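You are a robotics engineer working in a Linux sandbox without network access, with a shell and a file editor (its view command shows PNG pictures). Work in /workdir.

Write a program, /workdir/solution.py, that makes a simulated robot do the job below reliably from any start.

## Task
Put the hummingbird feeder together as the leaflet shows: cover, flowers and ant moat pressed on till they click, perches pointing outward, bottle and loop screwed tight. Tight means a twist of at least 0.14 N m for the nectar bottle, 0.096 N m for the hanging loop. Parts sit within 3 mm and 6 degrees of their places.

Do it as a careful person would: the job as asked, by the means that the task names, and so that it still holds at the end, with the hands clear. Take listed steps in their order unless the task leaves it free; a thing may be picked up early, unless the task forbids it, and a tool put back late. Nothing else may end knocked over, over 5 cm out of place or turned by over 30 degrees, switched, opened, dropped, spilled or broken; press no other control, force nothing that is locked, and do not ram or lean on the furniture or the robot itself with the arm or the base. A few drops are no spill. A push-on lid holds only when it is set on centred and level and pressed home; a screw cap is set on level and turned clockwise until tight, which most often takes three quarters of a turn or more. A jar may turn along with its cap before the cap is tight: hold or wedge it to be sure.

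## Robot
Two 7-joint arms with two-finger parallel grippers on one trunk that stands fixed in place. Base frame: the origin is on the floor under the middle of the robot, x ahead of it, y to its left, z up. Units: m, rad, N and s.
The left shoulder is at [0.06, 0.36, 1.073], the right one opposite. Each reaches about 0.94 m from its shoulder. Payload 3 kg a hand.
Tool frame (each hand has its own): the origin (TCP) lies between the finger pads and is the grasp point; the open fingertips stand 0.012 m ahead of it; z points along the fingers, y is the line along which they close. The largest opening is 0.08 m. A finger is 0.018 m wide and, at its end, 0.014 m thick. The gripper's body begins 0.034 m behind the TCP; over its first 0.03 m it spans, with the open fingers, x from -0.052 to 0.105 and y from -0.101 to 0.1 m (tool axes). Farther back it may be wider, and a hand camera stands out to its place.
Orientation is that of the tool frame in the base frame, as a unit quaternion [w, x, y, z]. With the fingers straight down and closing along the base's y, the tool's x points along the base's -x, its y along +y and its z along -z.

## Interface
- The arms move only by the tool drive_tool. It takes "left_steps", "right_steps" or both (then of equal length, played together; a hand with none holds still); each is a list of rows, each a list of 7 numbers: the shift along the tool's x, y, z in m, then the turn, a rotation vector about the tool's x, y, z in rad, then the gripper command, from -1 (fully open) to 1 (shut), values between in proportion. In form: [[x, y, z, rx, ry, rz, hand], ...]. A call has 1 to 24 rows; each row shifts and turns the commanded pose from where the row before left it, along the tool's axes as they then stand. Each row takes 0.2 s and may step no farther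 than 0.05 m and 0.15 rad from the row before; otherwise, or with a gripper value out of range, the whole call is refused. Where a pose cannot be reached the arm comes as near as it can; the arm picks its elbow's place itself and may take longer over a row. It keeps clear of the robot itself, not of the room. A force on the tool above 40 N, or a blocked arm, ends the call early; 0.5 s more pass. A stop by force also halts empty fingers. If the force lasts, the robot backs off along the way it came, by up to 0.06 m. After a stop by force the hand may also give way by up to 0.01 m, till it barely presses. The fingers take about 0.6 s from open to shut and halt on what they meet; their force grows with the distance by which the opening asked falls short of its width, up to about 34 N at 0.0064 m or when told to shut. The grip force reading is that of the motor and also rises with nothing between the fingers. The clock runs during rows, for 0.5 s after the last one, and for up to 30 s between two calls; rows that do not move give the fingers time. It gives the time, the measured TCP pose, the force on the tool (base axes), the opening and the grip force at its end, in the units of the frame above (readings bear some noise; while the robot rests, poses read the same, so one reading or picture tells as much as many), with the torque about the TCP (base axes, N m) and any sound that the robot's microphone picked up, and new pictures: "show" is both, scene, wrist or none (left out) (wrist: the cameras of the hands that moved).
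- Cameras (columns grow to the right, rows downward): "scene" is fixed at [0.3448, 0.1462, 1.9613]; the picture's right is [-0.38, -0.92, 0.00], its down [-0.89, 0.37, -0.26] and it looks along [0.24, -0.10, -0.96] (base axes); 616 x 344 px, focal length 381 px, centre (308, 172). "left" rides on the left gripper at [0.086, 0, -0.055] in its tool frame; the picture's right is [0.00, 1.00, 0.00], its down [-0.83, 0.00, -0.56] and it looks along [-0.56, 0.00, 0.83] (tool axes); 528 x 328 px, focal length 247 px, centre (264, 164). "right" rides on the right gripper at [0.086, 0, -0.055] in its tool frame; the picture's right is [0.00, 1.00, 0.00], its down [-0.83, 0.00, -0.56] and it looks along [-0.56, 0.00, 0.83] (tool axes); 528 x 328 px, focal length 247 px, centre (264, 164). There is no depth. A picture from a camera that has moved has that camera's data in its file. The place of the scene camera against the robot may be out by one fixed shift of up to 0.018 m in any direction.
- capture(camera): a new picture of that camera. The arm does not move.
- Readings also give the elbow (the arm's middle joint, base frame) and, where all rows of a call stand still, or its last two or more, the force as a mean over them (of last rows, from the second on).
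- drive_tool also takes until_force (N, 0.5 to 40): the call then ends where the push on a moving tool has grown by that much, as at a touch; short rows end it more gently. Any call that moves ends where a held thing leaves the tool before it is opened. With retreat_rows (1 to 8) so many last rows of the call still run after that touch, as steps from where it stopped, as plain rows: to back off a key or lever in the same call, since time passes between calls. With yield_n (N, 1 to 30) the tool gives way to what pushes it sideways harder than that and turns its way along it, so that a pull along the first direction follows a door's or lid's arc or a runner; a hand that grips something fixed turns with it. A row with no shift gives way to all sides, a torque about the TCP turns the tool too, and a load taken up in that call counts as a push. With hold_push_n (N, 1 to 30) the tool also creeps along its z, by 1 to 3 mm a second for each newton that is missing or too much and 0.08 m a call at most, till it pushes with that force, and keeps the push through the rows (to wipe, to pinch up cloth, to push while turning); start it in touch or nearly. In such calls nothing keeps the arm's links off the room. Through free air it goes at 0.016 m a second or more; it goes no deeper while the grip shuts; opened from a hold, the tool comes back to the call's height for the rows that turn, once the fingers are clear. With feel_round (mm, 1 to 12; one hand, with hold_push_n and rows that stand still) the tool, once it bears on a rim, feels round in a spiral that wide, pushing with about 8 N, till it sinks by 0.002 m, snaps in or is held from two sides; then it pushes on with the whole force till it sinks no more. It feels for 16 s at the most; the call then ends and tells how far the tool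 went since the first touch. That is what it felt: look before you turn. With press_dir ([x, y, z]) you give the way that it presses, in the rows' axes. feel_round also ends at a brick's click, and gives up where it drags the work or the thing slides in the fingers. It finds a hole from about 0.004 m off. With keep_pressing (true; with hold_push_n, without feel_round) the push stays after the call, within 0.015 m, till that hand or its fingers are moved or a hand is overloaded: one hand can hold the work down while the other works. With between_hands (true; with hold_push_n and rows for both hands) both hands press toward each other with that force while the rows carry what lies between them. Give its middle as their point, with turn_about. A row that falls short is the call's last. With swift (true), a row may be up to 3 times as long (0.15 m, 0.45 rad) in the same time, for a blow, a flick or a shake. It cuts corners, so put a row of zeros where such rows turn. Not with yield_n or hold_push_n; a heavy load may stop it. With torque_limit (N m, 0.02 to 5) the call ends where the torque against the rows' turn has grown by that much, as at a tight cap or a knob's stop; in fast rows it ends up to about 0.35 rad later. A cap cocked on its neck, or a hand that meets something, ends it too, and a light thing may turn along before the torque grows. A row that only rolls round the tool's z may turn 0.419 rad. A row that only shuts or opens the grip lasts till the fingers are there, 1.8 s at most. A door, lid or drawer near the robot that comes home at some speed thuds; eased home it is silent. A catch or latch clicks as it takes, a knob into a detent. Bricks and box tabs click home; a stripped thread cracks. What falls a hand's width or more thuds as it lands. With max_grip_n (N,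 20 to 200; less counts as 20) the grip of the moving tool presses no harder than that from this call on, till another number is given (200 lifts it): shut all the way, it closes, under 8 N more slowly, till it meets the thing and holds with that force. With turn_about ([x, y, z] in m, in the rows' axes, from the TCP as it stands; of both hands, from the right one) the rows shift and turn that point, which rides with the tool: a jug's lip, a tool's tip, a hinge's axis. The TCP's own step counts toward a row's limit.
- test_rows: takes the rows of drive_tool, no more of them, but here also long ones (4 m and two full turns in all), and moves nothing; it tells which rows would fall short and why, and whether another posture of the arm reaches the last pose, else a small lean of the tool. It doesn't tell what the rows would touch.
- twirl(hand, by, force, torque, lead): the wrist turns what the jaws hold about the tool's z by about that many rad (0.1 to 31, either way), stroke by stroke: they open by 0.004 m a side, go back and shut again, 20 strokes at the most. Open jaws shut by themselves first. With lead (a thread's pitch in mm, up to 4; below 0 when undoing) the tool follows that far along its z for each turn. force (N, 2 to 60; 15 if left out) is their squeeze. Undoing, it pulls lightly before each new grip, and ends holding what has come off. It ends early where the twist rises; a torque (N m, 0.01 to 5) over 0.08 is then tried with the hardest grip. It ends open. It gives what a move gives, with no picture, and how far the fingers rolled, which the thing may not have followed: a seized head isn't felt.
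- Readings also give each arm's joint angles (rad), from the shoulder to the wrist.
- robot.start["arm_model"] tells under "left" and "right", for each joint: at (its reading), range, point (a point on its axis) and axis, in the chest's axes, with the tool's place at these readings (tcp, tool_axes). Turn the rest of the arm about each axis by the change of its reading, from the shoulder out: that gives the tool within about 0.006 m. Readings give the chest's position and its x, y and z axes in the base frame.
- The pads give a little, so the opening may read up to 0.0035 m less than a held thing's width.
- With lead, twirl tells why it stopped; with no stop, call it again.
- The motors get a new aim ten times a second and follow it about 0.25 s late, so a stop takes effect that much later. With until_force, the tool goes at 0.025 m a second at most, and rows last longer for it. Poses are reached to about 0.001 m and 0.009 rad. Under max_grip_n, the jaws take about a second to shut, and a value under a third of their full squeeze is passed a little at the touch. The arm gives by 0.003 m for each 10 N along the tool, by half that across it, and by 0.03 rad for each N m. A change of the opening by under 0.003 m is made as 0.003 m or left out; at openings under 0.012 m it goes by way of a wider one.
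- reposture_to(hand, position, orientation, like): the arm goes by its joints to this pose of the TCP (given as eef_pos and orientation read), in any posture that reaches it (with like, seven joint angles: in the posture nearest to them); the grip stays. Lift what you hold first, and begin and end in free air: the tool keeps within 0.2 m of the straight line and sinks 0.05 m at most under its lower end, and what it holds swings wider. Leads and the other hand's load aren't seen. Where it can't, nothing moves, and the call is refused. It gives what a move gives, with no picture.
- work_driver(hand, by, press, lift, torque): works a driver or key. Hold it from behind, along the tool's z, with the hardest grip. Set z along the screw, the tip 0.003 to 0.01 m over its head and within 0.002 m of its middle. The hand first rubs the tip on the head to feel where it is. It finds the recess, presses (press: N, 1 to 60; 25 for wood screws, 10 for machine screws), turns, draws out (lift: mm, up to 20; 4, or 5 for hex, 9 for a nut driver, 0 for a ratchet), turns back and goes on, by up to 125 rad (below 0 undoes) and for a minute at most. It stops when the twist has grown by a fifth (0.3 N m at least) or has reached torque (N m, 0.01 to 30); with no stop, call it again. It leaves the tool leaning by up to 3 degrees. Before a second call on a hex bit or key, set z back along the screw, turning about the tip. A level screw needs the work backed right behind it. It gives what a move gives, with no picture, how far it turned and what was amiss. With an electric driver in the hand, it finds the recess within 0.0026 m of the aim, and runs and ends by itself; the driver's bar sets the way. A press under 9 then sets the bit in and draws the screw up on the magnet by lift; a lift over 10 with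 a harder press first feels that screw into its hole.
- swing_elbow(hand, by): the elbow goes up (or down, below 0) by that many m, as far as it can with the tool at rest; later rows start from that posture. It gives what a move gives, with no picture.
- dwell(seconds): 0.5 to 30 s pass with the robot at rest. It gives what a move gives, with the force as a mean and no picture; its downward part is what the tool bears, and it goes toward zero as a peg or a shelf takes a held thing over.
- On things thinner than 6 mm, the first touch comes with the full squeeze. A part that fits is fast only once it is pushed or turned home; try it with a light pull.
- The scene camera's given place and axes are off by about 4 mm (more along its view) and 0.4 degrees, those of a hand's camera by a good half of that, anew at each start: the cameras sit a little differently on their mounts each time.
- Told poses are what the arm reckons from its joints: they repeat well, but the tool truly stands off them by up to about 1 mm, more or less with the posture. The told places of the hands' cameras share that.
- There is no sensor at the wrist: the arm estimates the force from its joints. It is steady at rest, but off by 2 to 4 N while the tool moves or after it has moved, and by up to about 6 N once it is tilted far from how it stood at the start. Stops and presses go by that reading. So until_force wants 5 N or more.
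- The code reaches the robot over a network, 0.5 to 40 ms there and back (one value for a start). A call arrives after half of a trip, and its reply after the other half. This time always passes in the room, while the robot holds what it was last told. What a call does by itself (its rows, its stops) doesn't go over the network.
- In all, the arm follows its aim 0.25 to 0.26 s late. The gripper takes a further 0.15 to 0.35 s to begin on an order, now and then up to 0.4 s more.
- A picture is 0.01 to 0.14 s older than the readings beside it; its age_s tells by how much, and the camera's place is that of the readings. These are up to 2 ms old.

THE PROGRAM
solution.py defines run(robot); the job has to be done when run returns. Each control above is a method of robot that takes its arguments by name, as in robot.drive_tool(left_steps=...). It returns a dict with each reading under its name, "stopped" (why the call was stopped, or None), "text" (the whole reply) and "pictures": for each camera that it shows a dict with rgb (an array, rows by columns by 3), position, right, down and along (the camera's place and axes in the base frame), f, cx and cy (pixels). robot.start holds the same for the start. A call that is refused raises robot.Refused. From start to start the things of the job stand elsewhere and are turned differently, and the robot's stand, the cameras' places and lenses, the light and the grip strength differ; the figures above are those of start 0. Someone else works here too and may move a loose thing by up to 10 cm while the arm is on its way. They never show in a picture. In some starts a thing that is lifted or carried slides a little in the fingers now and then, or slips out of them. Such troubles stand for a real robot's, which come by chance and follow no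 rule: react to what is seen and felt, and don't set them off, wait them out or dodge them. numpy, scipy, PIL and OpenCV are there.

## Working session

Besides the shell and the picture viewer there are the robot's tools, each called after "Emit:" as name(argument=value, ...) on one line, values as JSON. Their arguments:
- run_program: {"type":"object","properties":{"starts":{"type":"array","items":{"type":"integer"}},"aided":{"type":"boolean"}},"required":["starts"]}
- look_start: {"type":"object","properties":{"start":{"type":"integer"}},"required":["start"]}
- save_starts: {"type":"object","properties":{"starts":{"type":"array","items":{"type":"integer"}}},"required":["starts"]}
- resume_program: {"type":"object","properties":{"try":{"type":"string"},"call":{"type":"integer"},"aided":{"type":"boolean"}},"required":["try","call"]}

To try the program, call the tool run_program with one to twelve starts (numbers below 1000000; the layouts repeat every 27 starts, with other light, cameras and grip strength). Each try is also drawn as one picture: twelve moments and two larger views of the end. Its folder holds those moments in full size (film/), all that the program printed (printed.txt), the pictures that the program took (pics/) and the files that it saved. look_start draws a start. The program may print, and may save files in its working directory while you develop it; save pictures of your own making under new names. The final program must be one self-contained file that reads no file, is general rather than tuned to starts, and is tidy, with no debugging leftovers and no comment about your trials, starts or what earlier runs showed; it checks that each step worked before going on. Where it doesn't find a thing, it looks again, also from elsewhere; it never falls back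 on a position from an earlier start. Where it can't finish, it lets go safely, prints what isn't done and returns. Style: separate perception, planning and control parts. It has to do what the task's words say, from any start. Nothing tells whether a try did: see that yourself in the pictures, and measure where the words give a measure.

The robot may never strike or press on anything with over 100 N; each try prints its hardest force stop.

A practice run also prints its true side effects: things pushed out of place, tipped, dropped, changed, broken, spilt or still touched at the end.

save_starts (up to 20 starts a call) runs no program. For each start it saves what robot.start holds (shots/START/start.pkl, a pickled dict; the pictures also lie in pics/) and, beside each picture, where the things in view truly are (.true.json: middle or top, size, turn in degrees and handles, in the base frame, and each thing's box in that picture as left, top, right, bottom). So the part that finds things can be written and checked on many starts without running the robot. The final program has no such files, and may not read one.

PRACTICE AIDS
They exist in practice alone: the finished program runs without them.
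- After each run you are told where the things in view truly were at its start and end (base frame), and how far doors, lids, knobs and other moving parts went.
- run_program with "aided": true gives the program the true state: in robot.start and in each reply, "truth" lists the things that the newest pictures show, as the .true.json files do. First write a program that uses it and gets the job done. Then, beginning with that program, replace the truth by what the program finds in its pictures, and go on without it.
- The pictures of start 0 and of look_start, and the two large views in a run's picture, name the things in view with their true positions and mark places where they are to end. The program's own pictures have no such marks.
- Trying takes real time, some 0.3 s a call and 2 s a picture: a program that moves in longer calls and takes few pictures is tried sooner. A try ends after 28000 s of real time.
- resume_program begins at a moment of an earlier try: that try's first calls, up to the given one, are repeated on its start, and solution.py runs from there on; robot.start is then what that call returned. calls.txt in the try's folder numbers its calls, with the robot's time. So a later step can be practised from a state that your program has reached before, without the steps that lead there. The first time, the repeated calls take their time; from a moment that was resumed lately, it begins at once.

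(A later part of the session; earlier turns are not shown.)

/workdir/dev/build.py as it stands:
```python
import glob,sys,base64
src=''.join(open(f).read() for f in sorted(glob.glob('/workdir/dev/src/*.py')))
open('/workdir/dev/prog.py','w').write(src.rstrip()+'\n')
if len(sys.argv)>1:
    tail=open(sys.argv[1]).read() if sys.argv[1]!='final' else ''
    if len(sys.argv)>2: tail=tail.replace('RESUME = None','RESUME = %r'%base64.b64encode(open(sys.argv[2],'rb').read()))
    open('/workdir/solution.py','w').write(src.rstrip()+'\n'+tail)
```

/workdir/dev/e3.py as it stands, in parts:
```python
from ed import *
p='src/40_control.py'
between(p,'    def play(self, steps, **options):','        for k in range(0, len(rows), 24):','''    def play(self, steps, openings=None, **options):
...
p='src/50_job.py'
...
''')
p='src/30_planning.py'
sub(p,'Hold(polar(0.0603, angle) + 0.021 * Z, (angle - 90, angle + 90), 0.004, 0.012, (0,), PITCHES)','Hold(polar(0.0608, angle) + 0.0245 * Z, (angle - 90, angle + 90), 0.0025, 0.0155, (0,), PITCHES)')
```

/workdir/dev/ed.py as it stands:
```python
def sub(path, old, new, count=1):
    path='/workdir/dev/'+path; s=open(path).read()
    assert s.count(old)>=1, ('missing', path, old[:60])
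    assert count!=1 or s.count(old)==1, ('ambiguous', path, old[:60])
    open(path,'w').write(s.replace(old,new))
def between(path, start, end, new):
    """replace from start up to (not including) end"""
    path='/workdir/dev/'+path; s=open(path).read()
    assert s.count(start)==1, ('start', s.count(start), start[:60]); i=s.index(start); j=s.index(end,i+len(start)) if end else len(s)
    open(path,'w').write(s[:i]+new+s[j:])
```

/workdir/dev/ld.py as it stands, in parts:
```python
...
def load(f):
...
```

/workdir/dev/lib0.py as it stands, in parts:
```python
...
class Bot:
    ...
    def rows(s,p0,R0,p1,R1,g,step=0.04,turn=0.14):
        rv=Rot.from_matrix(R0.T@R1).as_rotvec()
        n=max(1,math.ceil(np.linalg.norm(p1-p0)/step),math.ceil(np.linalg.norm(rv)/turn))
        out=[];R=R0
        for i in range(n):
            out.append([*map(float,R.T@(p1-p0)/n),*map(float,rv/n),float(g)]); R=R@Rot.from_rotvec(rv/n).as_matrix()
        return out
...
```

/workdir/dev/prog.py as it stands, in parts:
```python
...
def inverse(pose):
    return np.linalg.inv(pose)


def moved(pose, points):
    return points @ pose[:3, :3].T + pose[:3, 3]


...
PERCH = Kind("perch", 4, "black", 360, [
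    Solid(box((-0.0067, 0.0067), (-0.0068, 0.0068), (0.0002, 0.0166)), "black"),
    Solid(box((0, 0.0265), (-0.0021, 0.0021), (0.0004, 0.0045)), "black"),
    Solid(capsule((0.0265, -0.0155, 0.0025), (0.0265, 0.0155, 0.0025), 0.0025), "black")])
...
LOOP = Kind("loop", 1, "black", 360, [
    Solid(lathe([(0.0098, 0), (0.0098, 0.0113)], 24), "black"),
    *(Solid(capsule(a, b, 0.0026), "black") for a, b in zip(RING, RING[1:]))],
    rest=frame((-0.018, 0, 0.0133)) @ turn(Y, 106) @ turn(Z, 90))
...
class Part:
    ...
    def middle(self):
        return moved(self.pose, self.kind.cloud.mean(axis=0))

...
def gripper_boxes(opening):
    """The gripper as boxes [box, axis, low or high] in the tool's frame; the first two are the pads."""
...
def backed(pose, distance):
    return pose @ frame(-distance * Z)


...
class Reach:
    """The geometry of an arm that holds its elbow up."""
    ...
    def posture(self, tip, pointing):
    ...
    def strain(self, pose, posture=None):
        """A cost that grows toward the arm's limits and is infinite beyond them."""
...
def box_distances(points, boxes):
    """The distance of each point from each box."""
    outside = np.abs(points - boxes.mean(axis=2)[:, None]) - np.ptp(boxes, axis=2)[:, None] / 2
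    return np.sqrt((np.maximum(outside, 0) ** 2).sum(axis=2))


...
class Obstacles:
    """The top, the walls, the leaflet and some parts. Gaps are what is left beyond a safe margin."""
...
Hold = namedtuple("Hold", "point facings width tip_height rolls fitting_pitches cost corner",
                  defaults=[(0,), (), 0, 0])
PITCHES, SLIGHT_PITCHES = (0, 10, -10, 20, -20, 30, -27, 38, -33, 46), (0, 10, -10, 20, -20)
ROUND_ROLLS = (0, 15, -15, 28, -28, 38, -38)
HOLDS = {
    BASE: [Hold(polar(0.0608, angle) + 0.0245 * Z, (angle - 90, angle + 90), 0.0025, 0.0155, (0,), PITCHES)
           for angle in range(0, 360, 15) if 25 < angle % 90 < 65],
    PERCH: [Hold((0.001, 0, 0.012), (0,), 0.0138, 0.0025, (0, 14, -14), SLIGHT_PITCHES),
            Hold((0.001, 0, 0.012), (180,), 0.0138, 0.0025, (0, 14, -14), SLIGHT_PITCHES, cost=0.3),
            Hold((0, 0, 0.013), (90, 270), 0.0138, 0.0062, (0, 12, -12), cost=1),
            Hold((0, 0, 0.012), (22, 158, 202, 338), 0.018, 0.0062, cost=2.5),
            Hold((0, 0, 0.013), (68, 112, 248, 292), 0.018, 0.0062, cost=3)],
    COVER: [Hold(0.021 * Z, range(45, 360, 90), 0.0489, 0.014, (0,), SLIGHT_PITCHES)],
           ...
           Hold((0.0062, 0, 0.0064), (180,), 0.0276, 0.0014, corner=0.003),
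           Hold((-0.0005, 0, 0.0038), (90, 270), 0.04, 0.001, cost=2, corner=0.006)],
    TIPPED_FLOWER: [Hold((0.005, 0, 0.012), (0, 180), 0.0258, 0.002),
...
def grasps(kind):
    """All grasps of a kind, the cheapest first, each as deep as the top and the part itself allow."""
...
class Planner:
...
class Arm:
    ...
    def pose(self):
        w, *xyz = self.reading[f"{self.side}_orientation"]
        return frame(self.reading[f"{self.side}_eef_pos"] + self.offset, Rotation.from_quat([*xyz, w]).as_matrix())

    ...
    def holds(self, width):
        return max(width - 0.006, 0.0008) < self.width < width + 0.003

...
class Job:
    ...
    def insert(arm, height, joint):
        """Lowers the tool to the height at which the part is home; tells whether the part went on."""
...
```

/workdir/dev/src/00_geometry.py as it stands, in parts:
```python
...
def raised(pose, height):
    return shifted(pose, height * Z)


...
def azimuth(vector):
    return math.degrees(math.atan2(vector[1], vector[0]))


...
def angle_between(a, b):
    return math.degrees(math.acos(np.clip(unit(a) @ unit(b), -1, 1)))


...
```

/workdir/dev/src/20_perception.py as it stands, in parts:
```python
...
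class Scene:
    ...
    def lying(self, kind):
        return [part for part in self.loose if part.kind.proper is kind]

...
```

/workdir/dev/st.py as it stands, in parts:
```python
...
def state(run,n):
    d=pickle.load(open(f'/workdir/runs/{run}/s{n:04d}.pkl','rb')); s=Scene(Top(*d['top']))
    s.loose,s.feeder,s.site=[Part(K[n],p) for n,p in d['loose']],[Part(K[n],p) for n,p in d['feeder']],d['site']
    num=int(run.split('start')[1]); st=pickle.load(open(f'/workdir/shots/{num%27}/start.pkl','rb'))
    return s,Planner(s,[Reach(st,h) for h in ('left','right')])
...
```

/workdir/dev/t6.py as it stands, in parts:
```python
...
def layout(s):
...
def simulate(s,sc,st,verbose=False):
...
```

View /workdir/dev/a.png

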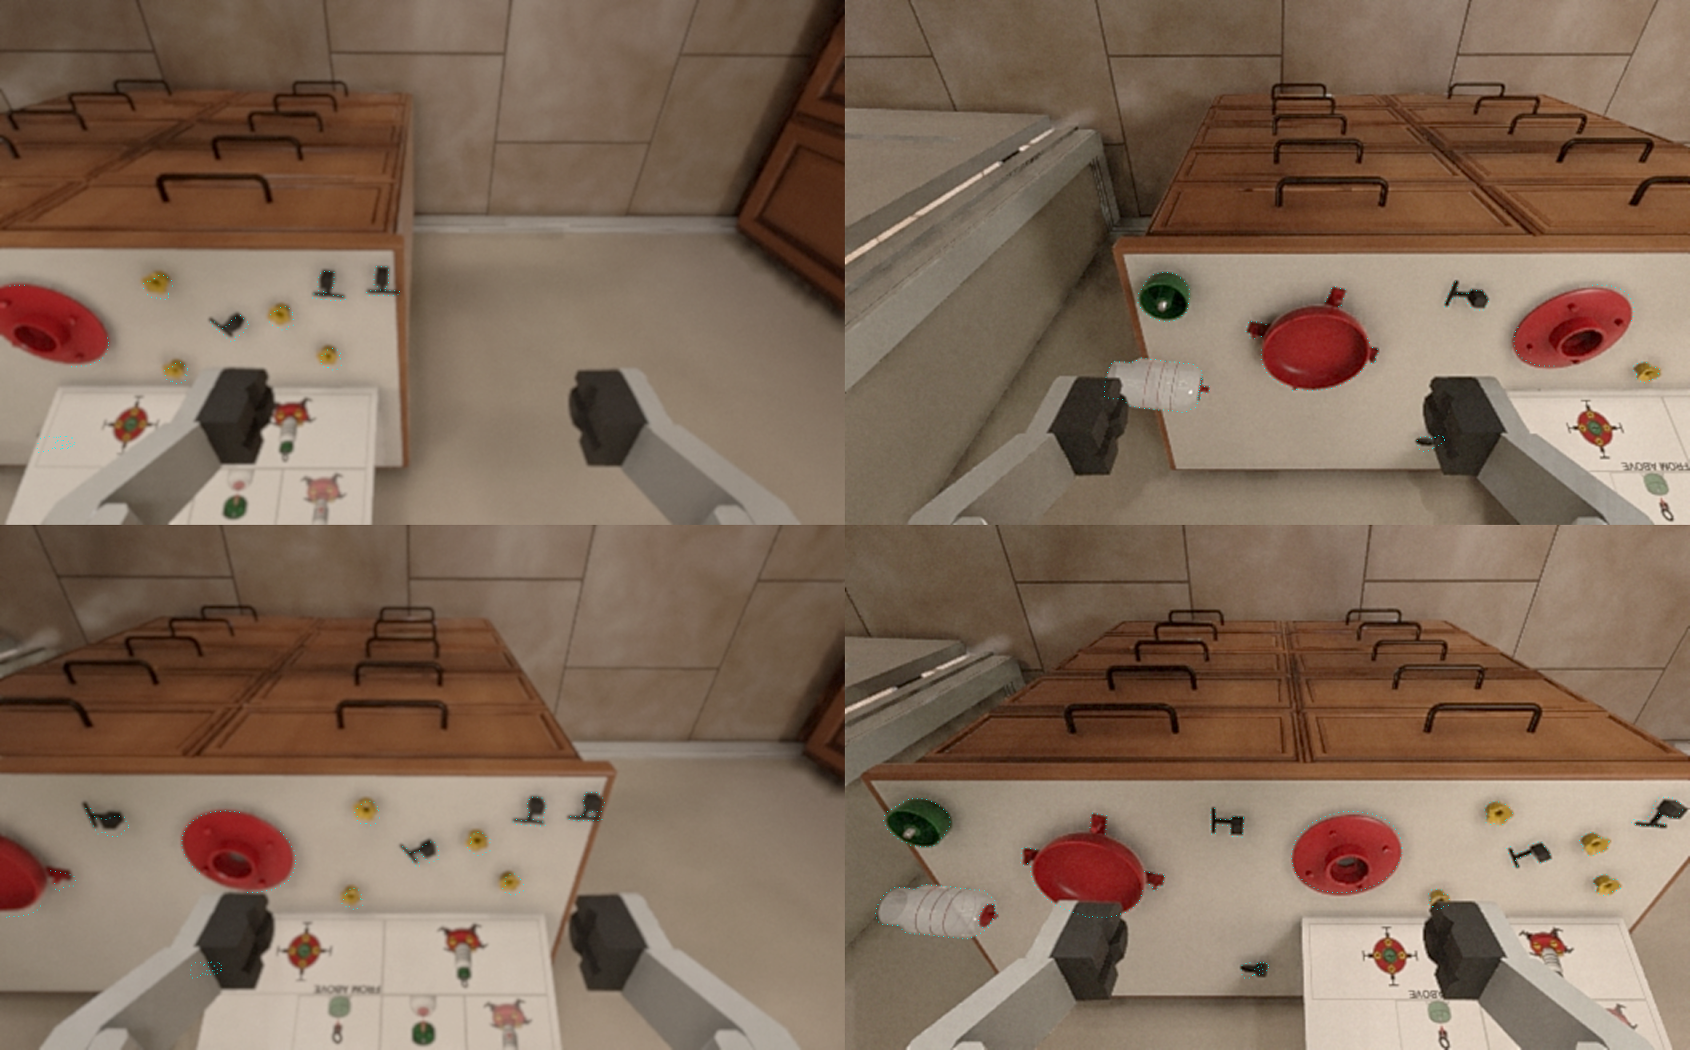

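```bash
cd /workdir/dev; cat > d4.py <<'EOF'
from st import *
from t6 import layout, simulate
def why(pl,p):
    ob=Obstacles(pl.scene.top,[]); r=pl.reaches[1]; rows=[]
    for g in grasps(p.kind):
        tool=p.pose@g.pose; poses=[tool, raised(tool, 0.02), *(backed(tool, d) for d in (0.015, 0.04, 0.075))]
        ps=[r.posture(q[:3,3],q[:3,2]) for q in poses]; st=max(q.stretch for q in ps); strain=max(r.strain(q) for q in poses)
        gaps=[min(ob.gaps(q,po,gripper_boxes(g.opening))) for q,po in zip(poses,ps)]
        rows.append((max(st-r.STRETCH,-min(gaps)),'facing %4.0f tilt %2.0f toward %4.0f cost %.1f stretch %.3f strain %.1f'%(azimuth(tool[:3,0]),angle_between(tool[:3,2],-Z),azimuth(tool[:3,2]),g.cost,st,strain),(np.array(gaps)*1e3).round(1)))
    for x in sorted(rows,key=lambda x:x[0])[:8]: print('%.4f'%x[0],x[1],x[2])
s,pl=state('021_start17',0); why(pl,s.lying(LOOP)[0])
st,sc=layout(10); pl=Planner(sc,[Reach(st,h) for h in ('left','right')]); why(pl,max(sc.lying(PERCH),key=lambda p:p.middle[0]))
EOF
python d4.py
```

```text
0.0182 facing  -15 tilt 30 toward  -15 cost 2.9 stretch 0.730 strain inf [-6. -6. -6. -6. -6.]
0.0252 facing  165 tilt 27 toward  -15 cost 2.8 stretch 0.737 strain inf [-6. -6. -6. -6. -6.]
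0.0435 facing  165 tilt 20 toward  -15 cost 2.6 stretch 0.755 strain inf [-6. -6. -6. -6. -6.]
0.0435 facing  -15 tilt 20 toward  -15 cost 2.6 stretch 0.755 strain inf [-6. -6. -6. -6. -6.]
0.0540 facing   75 tilt 38 toward   75 cost 1.1 stretch 0.766 strain inf [ 0.1  0.1  2.6  6.7 12.5]
0.0619 facing   75 tilt 30 toward   75 cost 0.9 stretch 0.774 strain inf [-1.8 -1.8  0.2  3.5  8.2]
0.0654 facing -105 tilt 27 toward   75 cost 0.8 stretch 0.777 strain inf [-2.6 -2.6 -0.7  2.3  6.6]
0.0736 facing  165 tilt 10 toward  -15 cost 2.3 stretch 0.786 strain inf [-6. -6. -6. -6. -6.]
0.0060 facing  -57 tilt 14 toward   33 cost 0.7 stretch 0.706 strain 0.6 [-6. -6. -6. -6. -6.]
0.0060 facing  -59 tilt 17 toward   -3 cost 1.0 stretch 0.698 strain 0.4 [-6. -6. -6. -6. -6.]
0.0060 facing  -55 tilt 17 toward   69 cost 1.0 stretch 0.715 strain inf [-6.  -6.  -6.  -6.  -4.2]
0.0060 facing  123 tilt 14 toward   33 cost 1.0 stretch 0.706 strain 0.6 [-6. -6. -6. -6. -6.]
0.0060 facing  125 tilt 17 toward   69 cost 1.3 stretch 0.715 strain inf [-6.  -6.  -6.  -6.  -4.2]
0.0060 facing  121 tilt 17 toward   -3 cost 1.3 stretch 0.698 strain 0.4 [-6. -6. -6. -6. -6.]
0.0060 facing   33 tilt 20 toward   33 cost 1.6 stretch 0.687 strain inf [-6. -6. -6. -6. -6.]
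0.0060 facing -147 tilt 20 toward   33 cost 1.6 stretch 0.687 strain 0.1 [-6.  -6.  -6.  -3.1 11.2]
```

```bash
cd /workdir/dev; cat > e8.py <<'EOF'
from ed import *
p='src/30_planning.py'
sub(p,'(0, 10, -10, 20, -20, 30, -27, 38, -33, 46), (0','(0, 10, -10, 20, -20, 30, -27, 38, -33, 46, 54), (0')
sub(p,'''            Hold((0, 0, 0.013), (90, 270), 0.0138, 0.0062, (0, 12, -12), cost=1),
            Hold((0, 0, 0.012), (22, 158, 202, 338), 0.018, 0.0062, cost=2.5),
            Hold((0, 0, 0.013), (68, 112, 248, 292), 0.018, 0.0062, cost=3)],''','''            Hold((0, 0, 0.013), (90, 270), 0.0138, 0.0062, (0, 12, -12), cost=1, corner=0.004),
            Hold((0, 0, 0.012), (16, 32, 148, 164, 196, 212, 328, 344), 0.018, 0.0062, cost=2.5, corner=0.004),
            Hold((0, 0, 0.013), (58, 74, 106, 122, 238, 254, 286, 302), 0.018, 0.0062, cost=3, corner=0.004)],''')
sub(p,'''           Hold((-0.0005, 0, 0.0038), (90, 270), 0.04, 0.001, cost=2, corner=0.006)],''','''           Hold((-0.0125, 0, 0.0117), (0, 20, 36, 144, 160, 180, 200, 216, 324, 340), 0.025, 0.007, cost=2, corner=0.004),
           Hold((-0.0005, 0, 0.0038), (90, 270), 0.04, 0.001, cost=2.5, corner=0.006)],''')
sub('src/40_control.py','max(width - 0.006, 0.0008)','max(width - 0.007, 0.0008)')
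EOF
python e8.py; python build.py; python d4.py; python - <<'EOF'
import sys; sys.path.insert(0,'/workdir/dev')
from prog import *
for k in HOLDS:
    G=grasps(k); d=[box_distances(moved(inverse(g.pose),k.cloud),gripper_boxes(g.opening)[:4]).min() for g in G]
    print(k.name,len(G),'touching',[(round(azimuth((k.rest@g.pose)[:3,0])),round(angle_between((k.rest@g.pose)[:3,2],-Z)),round(x*1e3,1)) for g,x in zip(G,d) if x<0.0015][:30])
EOF
```

```text
0.0050 facing   55 tilt 46 toward   55 cost 3.4 stretch 0.717 strain inf [ 6.5 21.8 16.9 30.  30. ]
0.0053 facing   39 tilt 46 toward   39 cost 3.4 stretch 0.701 strain inf [-5.3 -3.   2.4 25.5 30. ]
0.0060 facing   39 tilt 38 toward   39 cost 3.1 stretch 0.710 strain inf [-5.4 -6.  -4.9 17.1 30. ]
0.0125 facing   39 tilt 30 toward   39 cost 2.9 stretch 0.725 strain inf [-6.  -6.  -6.   7.5 30. ]
0.0144 facing   55 tilt 38 toward   55 cost 3.1 stretch 0.726 strain inf [ 6.5 15.3 18.3 30.  30. ]
0.0182 facing  -15 tilt 30 toward  -15 cost 3.4 stretch 0.730 strain inf [-6. -6. -6. -6. -6.]
0.0195 facing -141 tilt 27 toward   39 cost 2.8 stretch 0.731 strain inf [-6.  -6.  -6.   4.3 30. ]
0.0252 facing  165 tilt 27 toward  -15 cost 3.3 stretch 0.737 strain inf [-6. -6. -6. -6. -6.]
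-0.0015 facing   49 tilt 54 toward   49 cost 4.6 stretch 0.664 strain inf [ 1.5  3.1 10.3 22.7 30. ]
-0.0015 facing   65 tilt 54 toward   65 cost 4.6 stretch 0.670 strain 0.0 [ 1.5 10.3 10.3 25.  30. ]
0.0028 facing   33 tilt 54 toward   33 cost 2.6 stretch 0.702 strain inf [-2.8  0.8  4.5 16.2 30. ]
0.0060 facing  -57 tilt 14 toward   33 cost 0.7 stretch 0.706 strain 0.6 [-6. -6. -6. -6. -6.]
0.0060 facing  -59 tilt 17 toward   -3 cost 1.0 stretch 0.698 strain 0.4 [-6. -6. -6. -6. -6.]
0.0060 facing  -55 tilt 17 toward   69 cost 1.0 stretch 0.715 strain inf [-6.  -6.  -6.  -6.  -4.2]
0.0060 facing  123 tilt 14 toward   33 cost 1.0 stretch 0.706 strain 0.6 [-6. -6. -6. -6. -6.]
0.0060 facing  125 tilt 17 toward   69 cost 1.3 stretch 0.715 strain inf [-6.  -6.  -6.  -6.  -4.2]
base 264 touching [(-60, 0, np.float64(0.0)), (120, 0, np.float64(0.0)), (-45, 0, np.float64(0.0)), (135, 0, np.float64(0.0)), (-30, 0, np.float64(0.0)), (150, 0, np.float64(0.0)), (30, 0, np.float64(0.0)), (-150, 0, np.float64(0.0)), (45, 0, np.float64(0.0)), (-135, 0, np.float64(0.0)), (60, 0, np.float64(0.0)), (-120, 0, np.float64(0.0)), (120, 0, np.float64(0.0)), (-60, 0, np.float64(0.0)), (135, 0, np.float64(0.0)), (-45, 0, np.float64(0.0)), (150, 0, np.float64(0.0)), (-30, 0, np.float64(0.0)), (-150, 0, np.float64(0.0)), (30, 0, np.float64(0.0)), (-135, 0, np.float64(0.0)), (45, 0, np.float64(0.0)), (-120, 0, np.float64(0.0)), (60, 0, np.float64(0.0)), (-60, 10, np.float64(0.0)), (-60, 10, np.float64(0.0)), (120, 10, np.float64(0.0)), (120, 10, np.float64(0.0)), (-45, 10, np.float64(0.0)), (-45, 10, np.float64(0.0))]
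perch 202 touching [(90, 0, np.float64(1.3)), (-90, 0, np.float64(1.3)), (-90, 27, np.float64(1.4)), (90, 30, np.float64(1.3)), (58, 0, np.float64(1.3)), (74, 0, np.float64(1.3)), (106, 0, np.float64(1.3)), (122, 0, np.float64(1.4)), (-122, 0, np.float64(1.3)), (-106, 0, np.float64(1.3)), (-74, 0, np.float64(1.3)), (-58, 0, np.float64(1.4)), (58, 10, np.float64(1.5)), (-122, 10, np.float64(1.5)), (74, 20, np.float64(1.5)), (106, 20, np.float64(1.4)), (-106, 20, np.float64(1.5)), (-74, 20, np.float64(1.4)), (58, 27, np.float64(1.5)), (-122, 30, np.float64(1.3)), (122, 38, np.float64(1.5)), (-122, 38, np.float64(1.3)), (-106, 38, np.float64(1.5)), (122, 46, np.float64(1.5))]
cover 36 touching []
flower 90 touching []
bottle 258 touching []
moat 198 touching []
loop 120 touching [(36, 0, np.float64(0.0)), (144, 0, np.float64(0.0)), (-144, 0, np.float64(0.0)), (-36, 0, np.float64(0.0)), (36, 10, np.float64(0.7)), (144, 10, np.float64(1.1)), (144, 10, np.float64(0.6)), (-144, 10, np.float64(0.7)), (-36, 10, np.float64(0.6)), (-36, 10, np.float64(1.1))]
flower 36 touching []
flower 135 touching []
```

```bash
cd /workdir/dev; cat > e9.py <<'EOF'
from ed import *
p='src/30_planning.py'
sub(p,'''Hold((-0.0125, 0, 0.0117), (0, 20, 36, 144, 160, 180, 200, 216, 324, 340), 0.025, 0.007, cost=2, corner=0.004)''','''Hold((-0.0125, 0, 0.013), (0, 14, 28, 152, 166, 180, 194, 208, 332, 346), 0.025, 0.007, cost=2, corner=0.005)''')
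EOF
python e9.py; python build.py; python d4.py | head -5; cat > d5.py <<'EOF'
from st import *
from t6 import layout, simulate
s,pl=state('021_start17',0); st=pickle.load(open('/workdir/shots/17/start.pkl','rb')); simulate(17,s,st)
EOF
(OMP_NUM_THREADS=1 python d5.py > o0.txt 2>&1 &  OMP_NUM_THREADS=1 python t6.py 10 5 > o1.txt 2>&1; wait); cat o0.txt o1.txt
```

```text
-0.0017 facing   47 tilt 46 toward   47 cost 3.4 stretch 0.710 strain inf [ 1.7  6.3 12.8 30.  30. ]
-0.0015 facing   47 tilt 54 toward   47 cost 3.6 stretch 0.705 strain 0.7 [ 1.5 12.1 10.3 25.  30. ]
0.0066 facing   47 tilt 38 toward   47 cost 3.1 stretch 0.719 strain inf [-2.6  0.6  6.7 27.3 30. ]
0.0081 facing   61 tilt 54 toward   61 cost 3.6 stretch 0.720 strain inf [ 1.5 21.5 10.3 25.  30. ]
0.0152 facing   61 tilt 46 toward   61 cost 3.4 stretch 0.727 strain inf [ 6.5 18.1 16.9 30.  30. ]
17 [ 0.7  -0.01] ['l', 'r'] Rcov~0.0 Lflo~0.0 Lflo~0.3 Rbas>0.0 Lper>0.6 Lper>0.6 Rper>1.4 Lper>1.6 Rcov>0.0 Lflo>0.7 Lflo>0.9 Lflo>0.9 Lflo>1.0 Rbot>0.5 Rmoa>0.0 Rloo~4.6 Rloo>0.1 | 50s 3.9
10 [ 0.65 -0.01] ['l', 'r'] Rcov~0.0 Rbas>0.0 Rper>0.9 Rper~5.8 Rper>0.6 Lper~1.0 Lper>0.6 Rper~1.1 Rper>0.9 Rcov>0.0 Lflo>0.7 Lflo>0.7 Lflo>0.9 Lflo>1.0 Rbot>0.3 Rmoa>0.3 Rloo~0.0 Rloo>0.0 | 20s 3.4
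5 [ 0.7  -0.43] ['r'] Rmoa~0.0 Rbas>0.0 Rper>1.8 Lper~0.3 Rper>0.6 Lper~1.2 Rper>0.6 Lper~0.0 Rper>0.9 Rcov>0.0 Rflo>0.8 Rflo>0.9 Rflo>1.3 Lflo~0.0 Rflo>0.7 Rbot~0.7 Rbot>0.0 Rmoa>0.0 Rloo~1.6 Rloo>0.0 | 97s 3.1
```

```bash
cd /workdir/dev; python build.py tail.py; python -c "import ast;ast.parse(open('/workdir/solution.py').read())"
```

```text
(no output)
```

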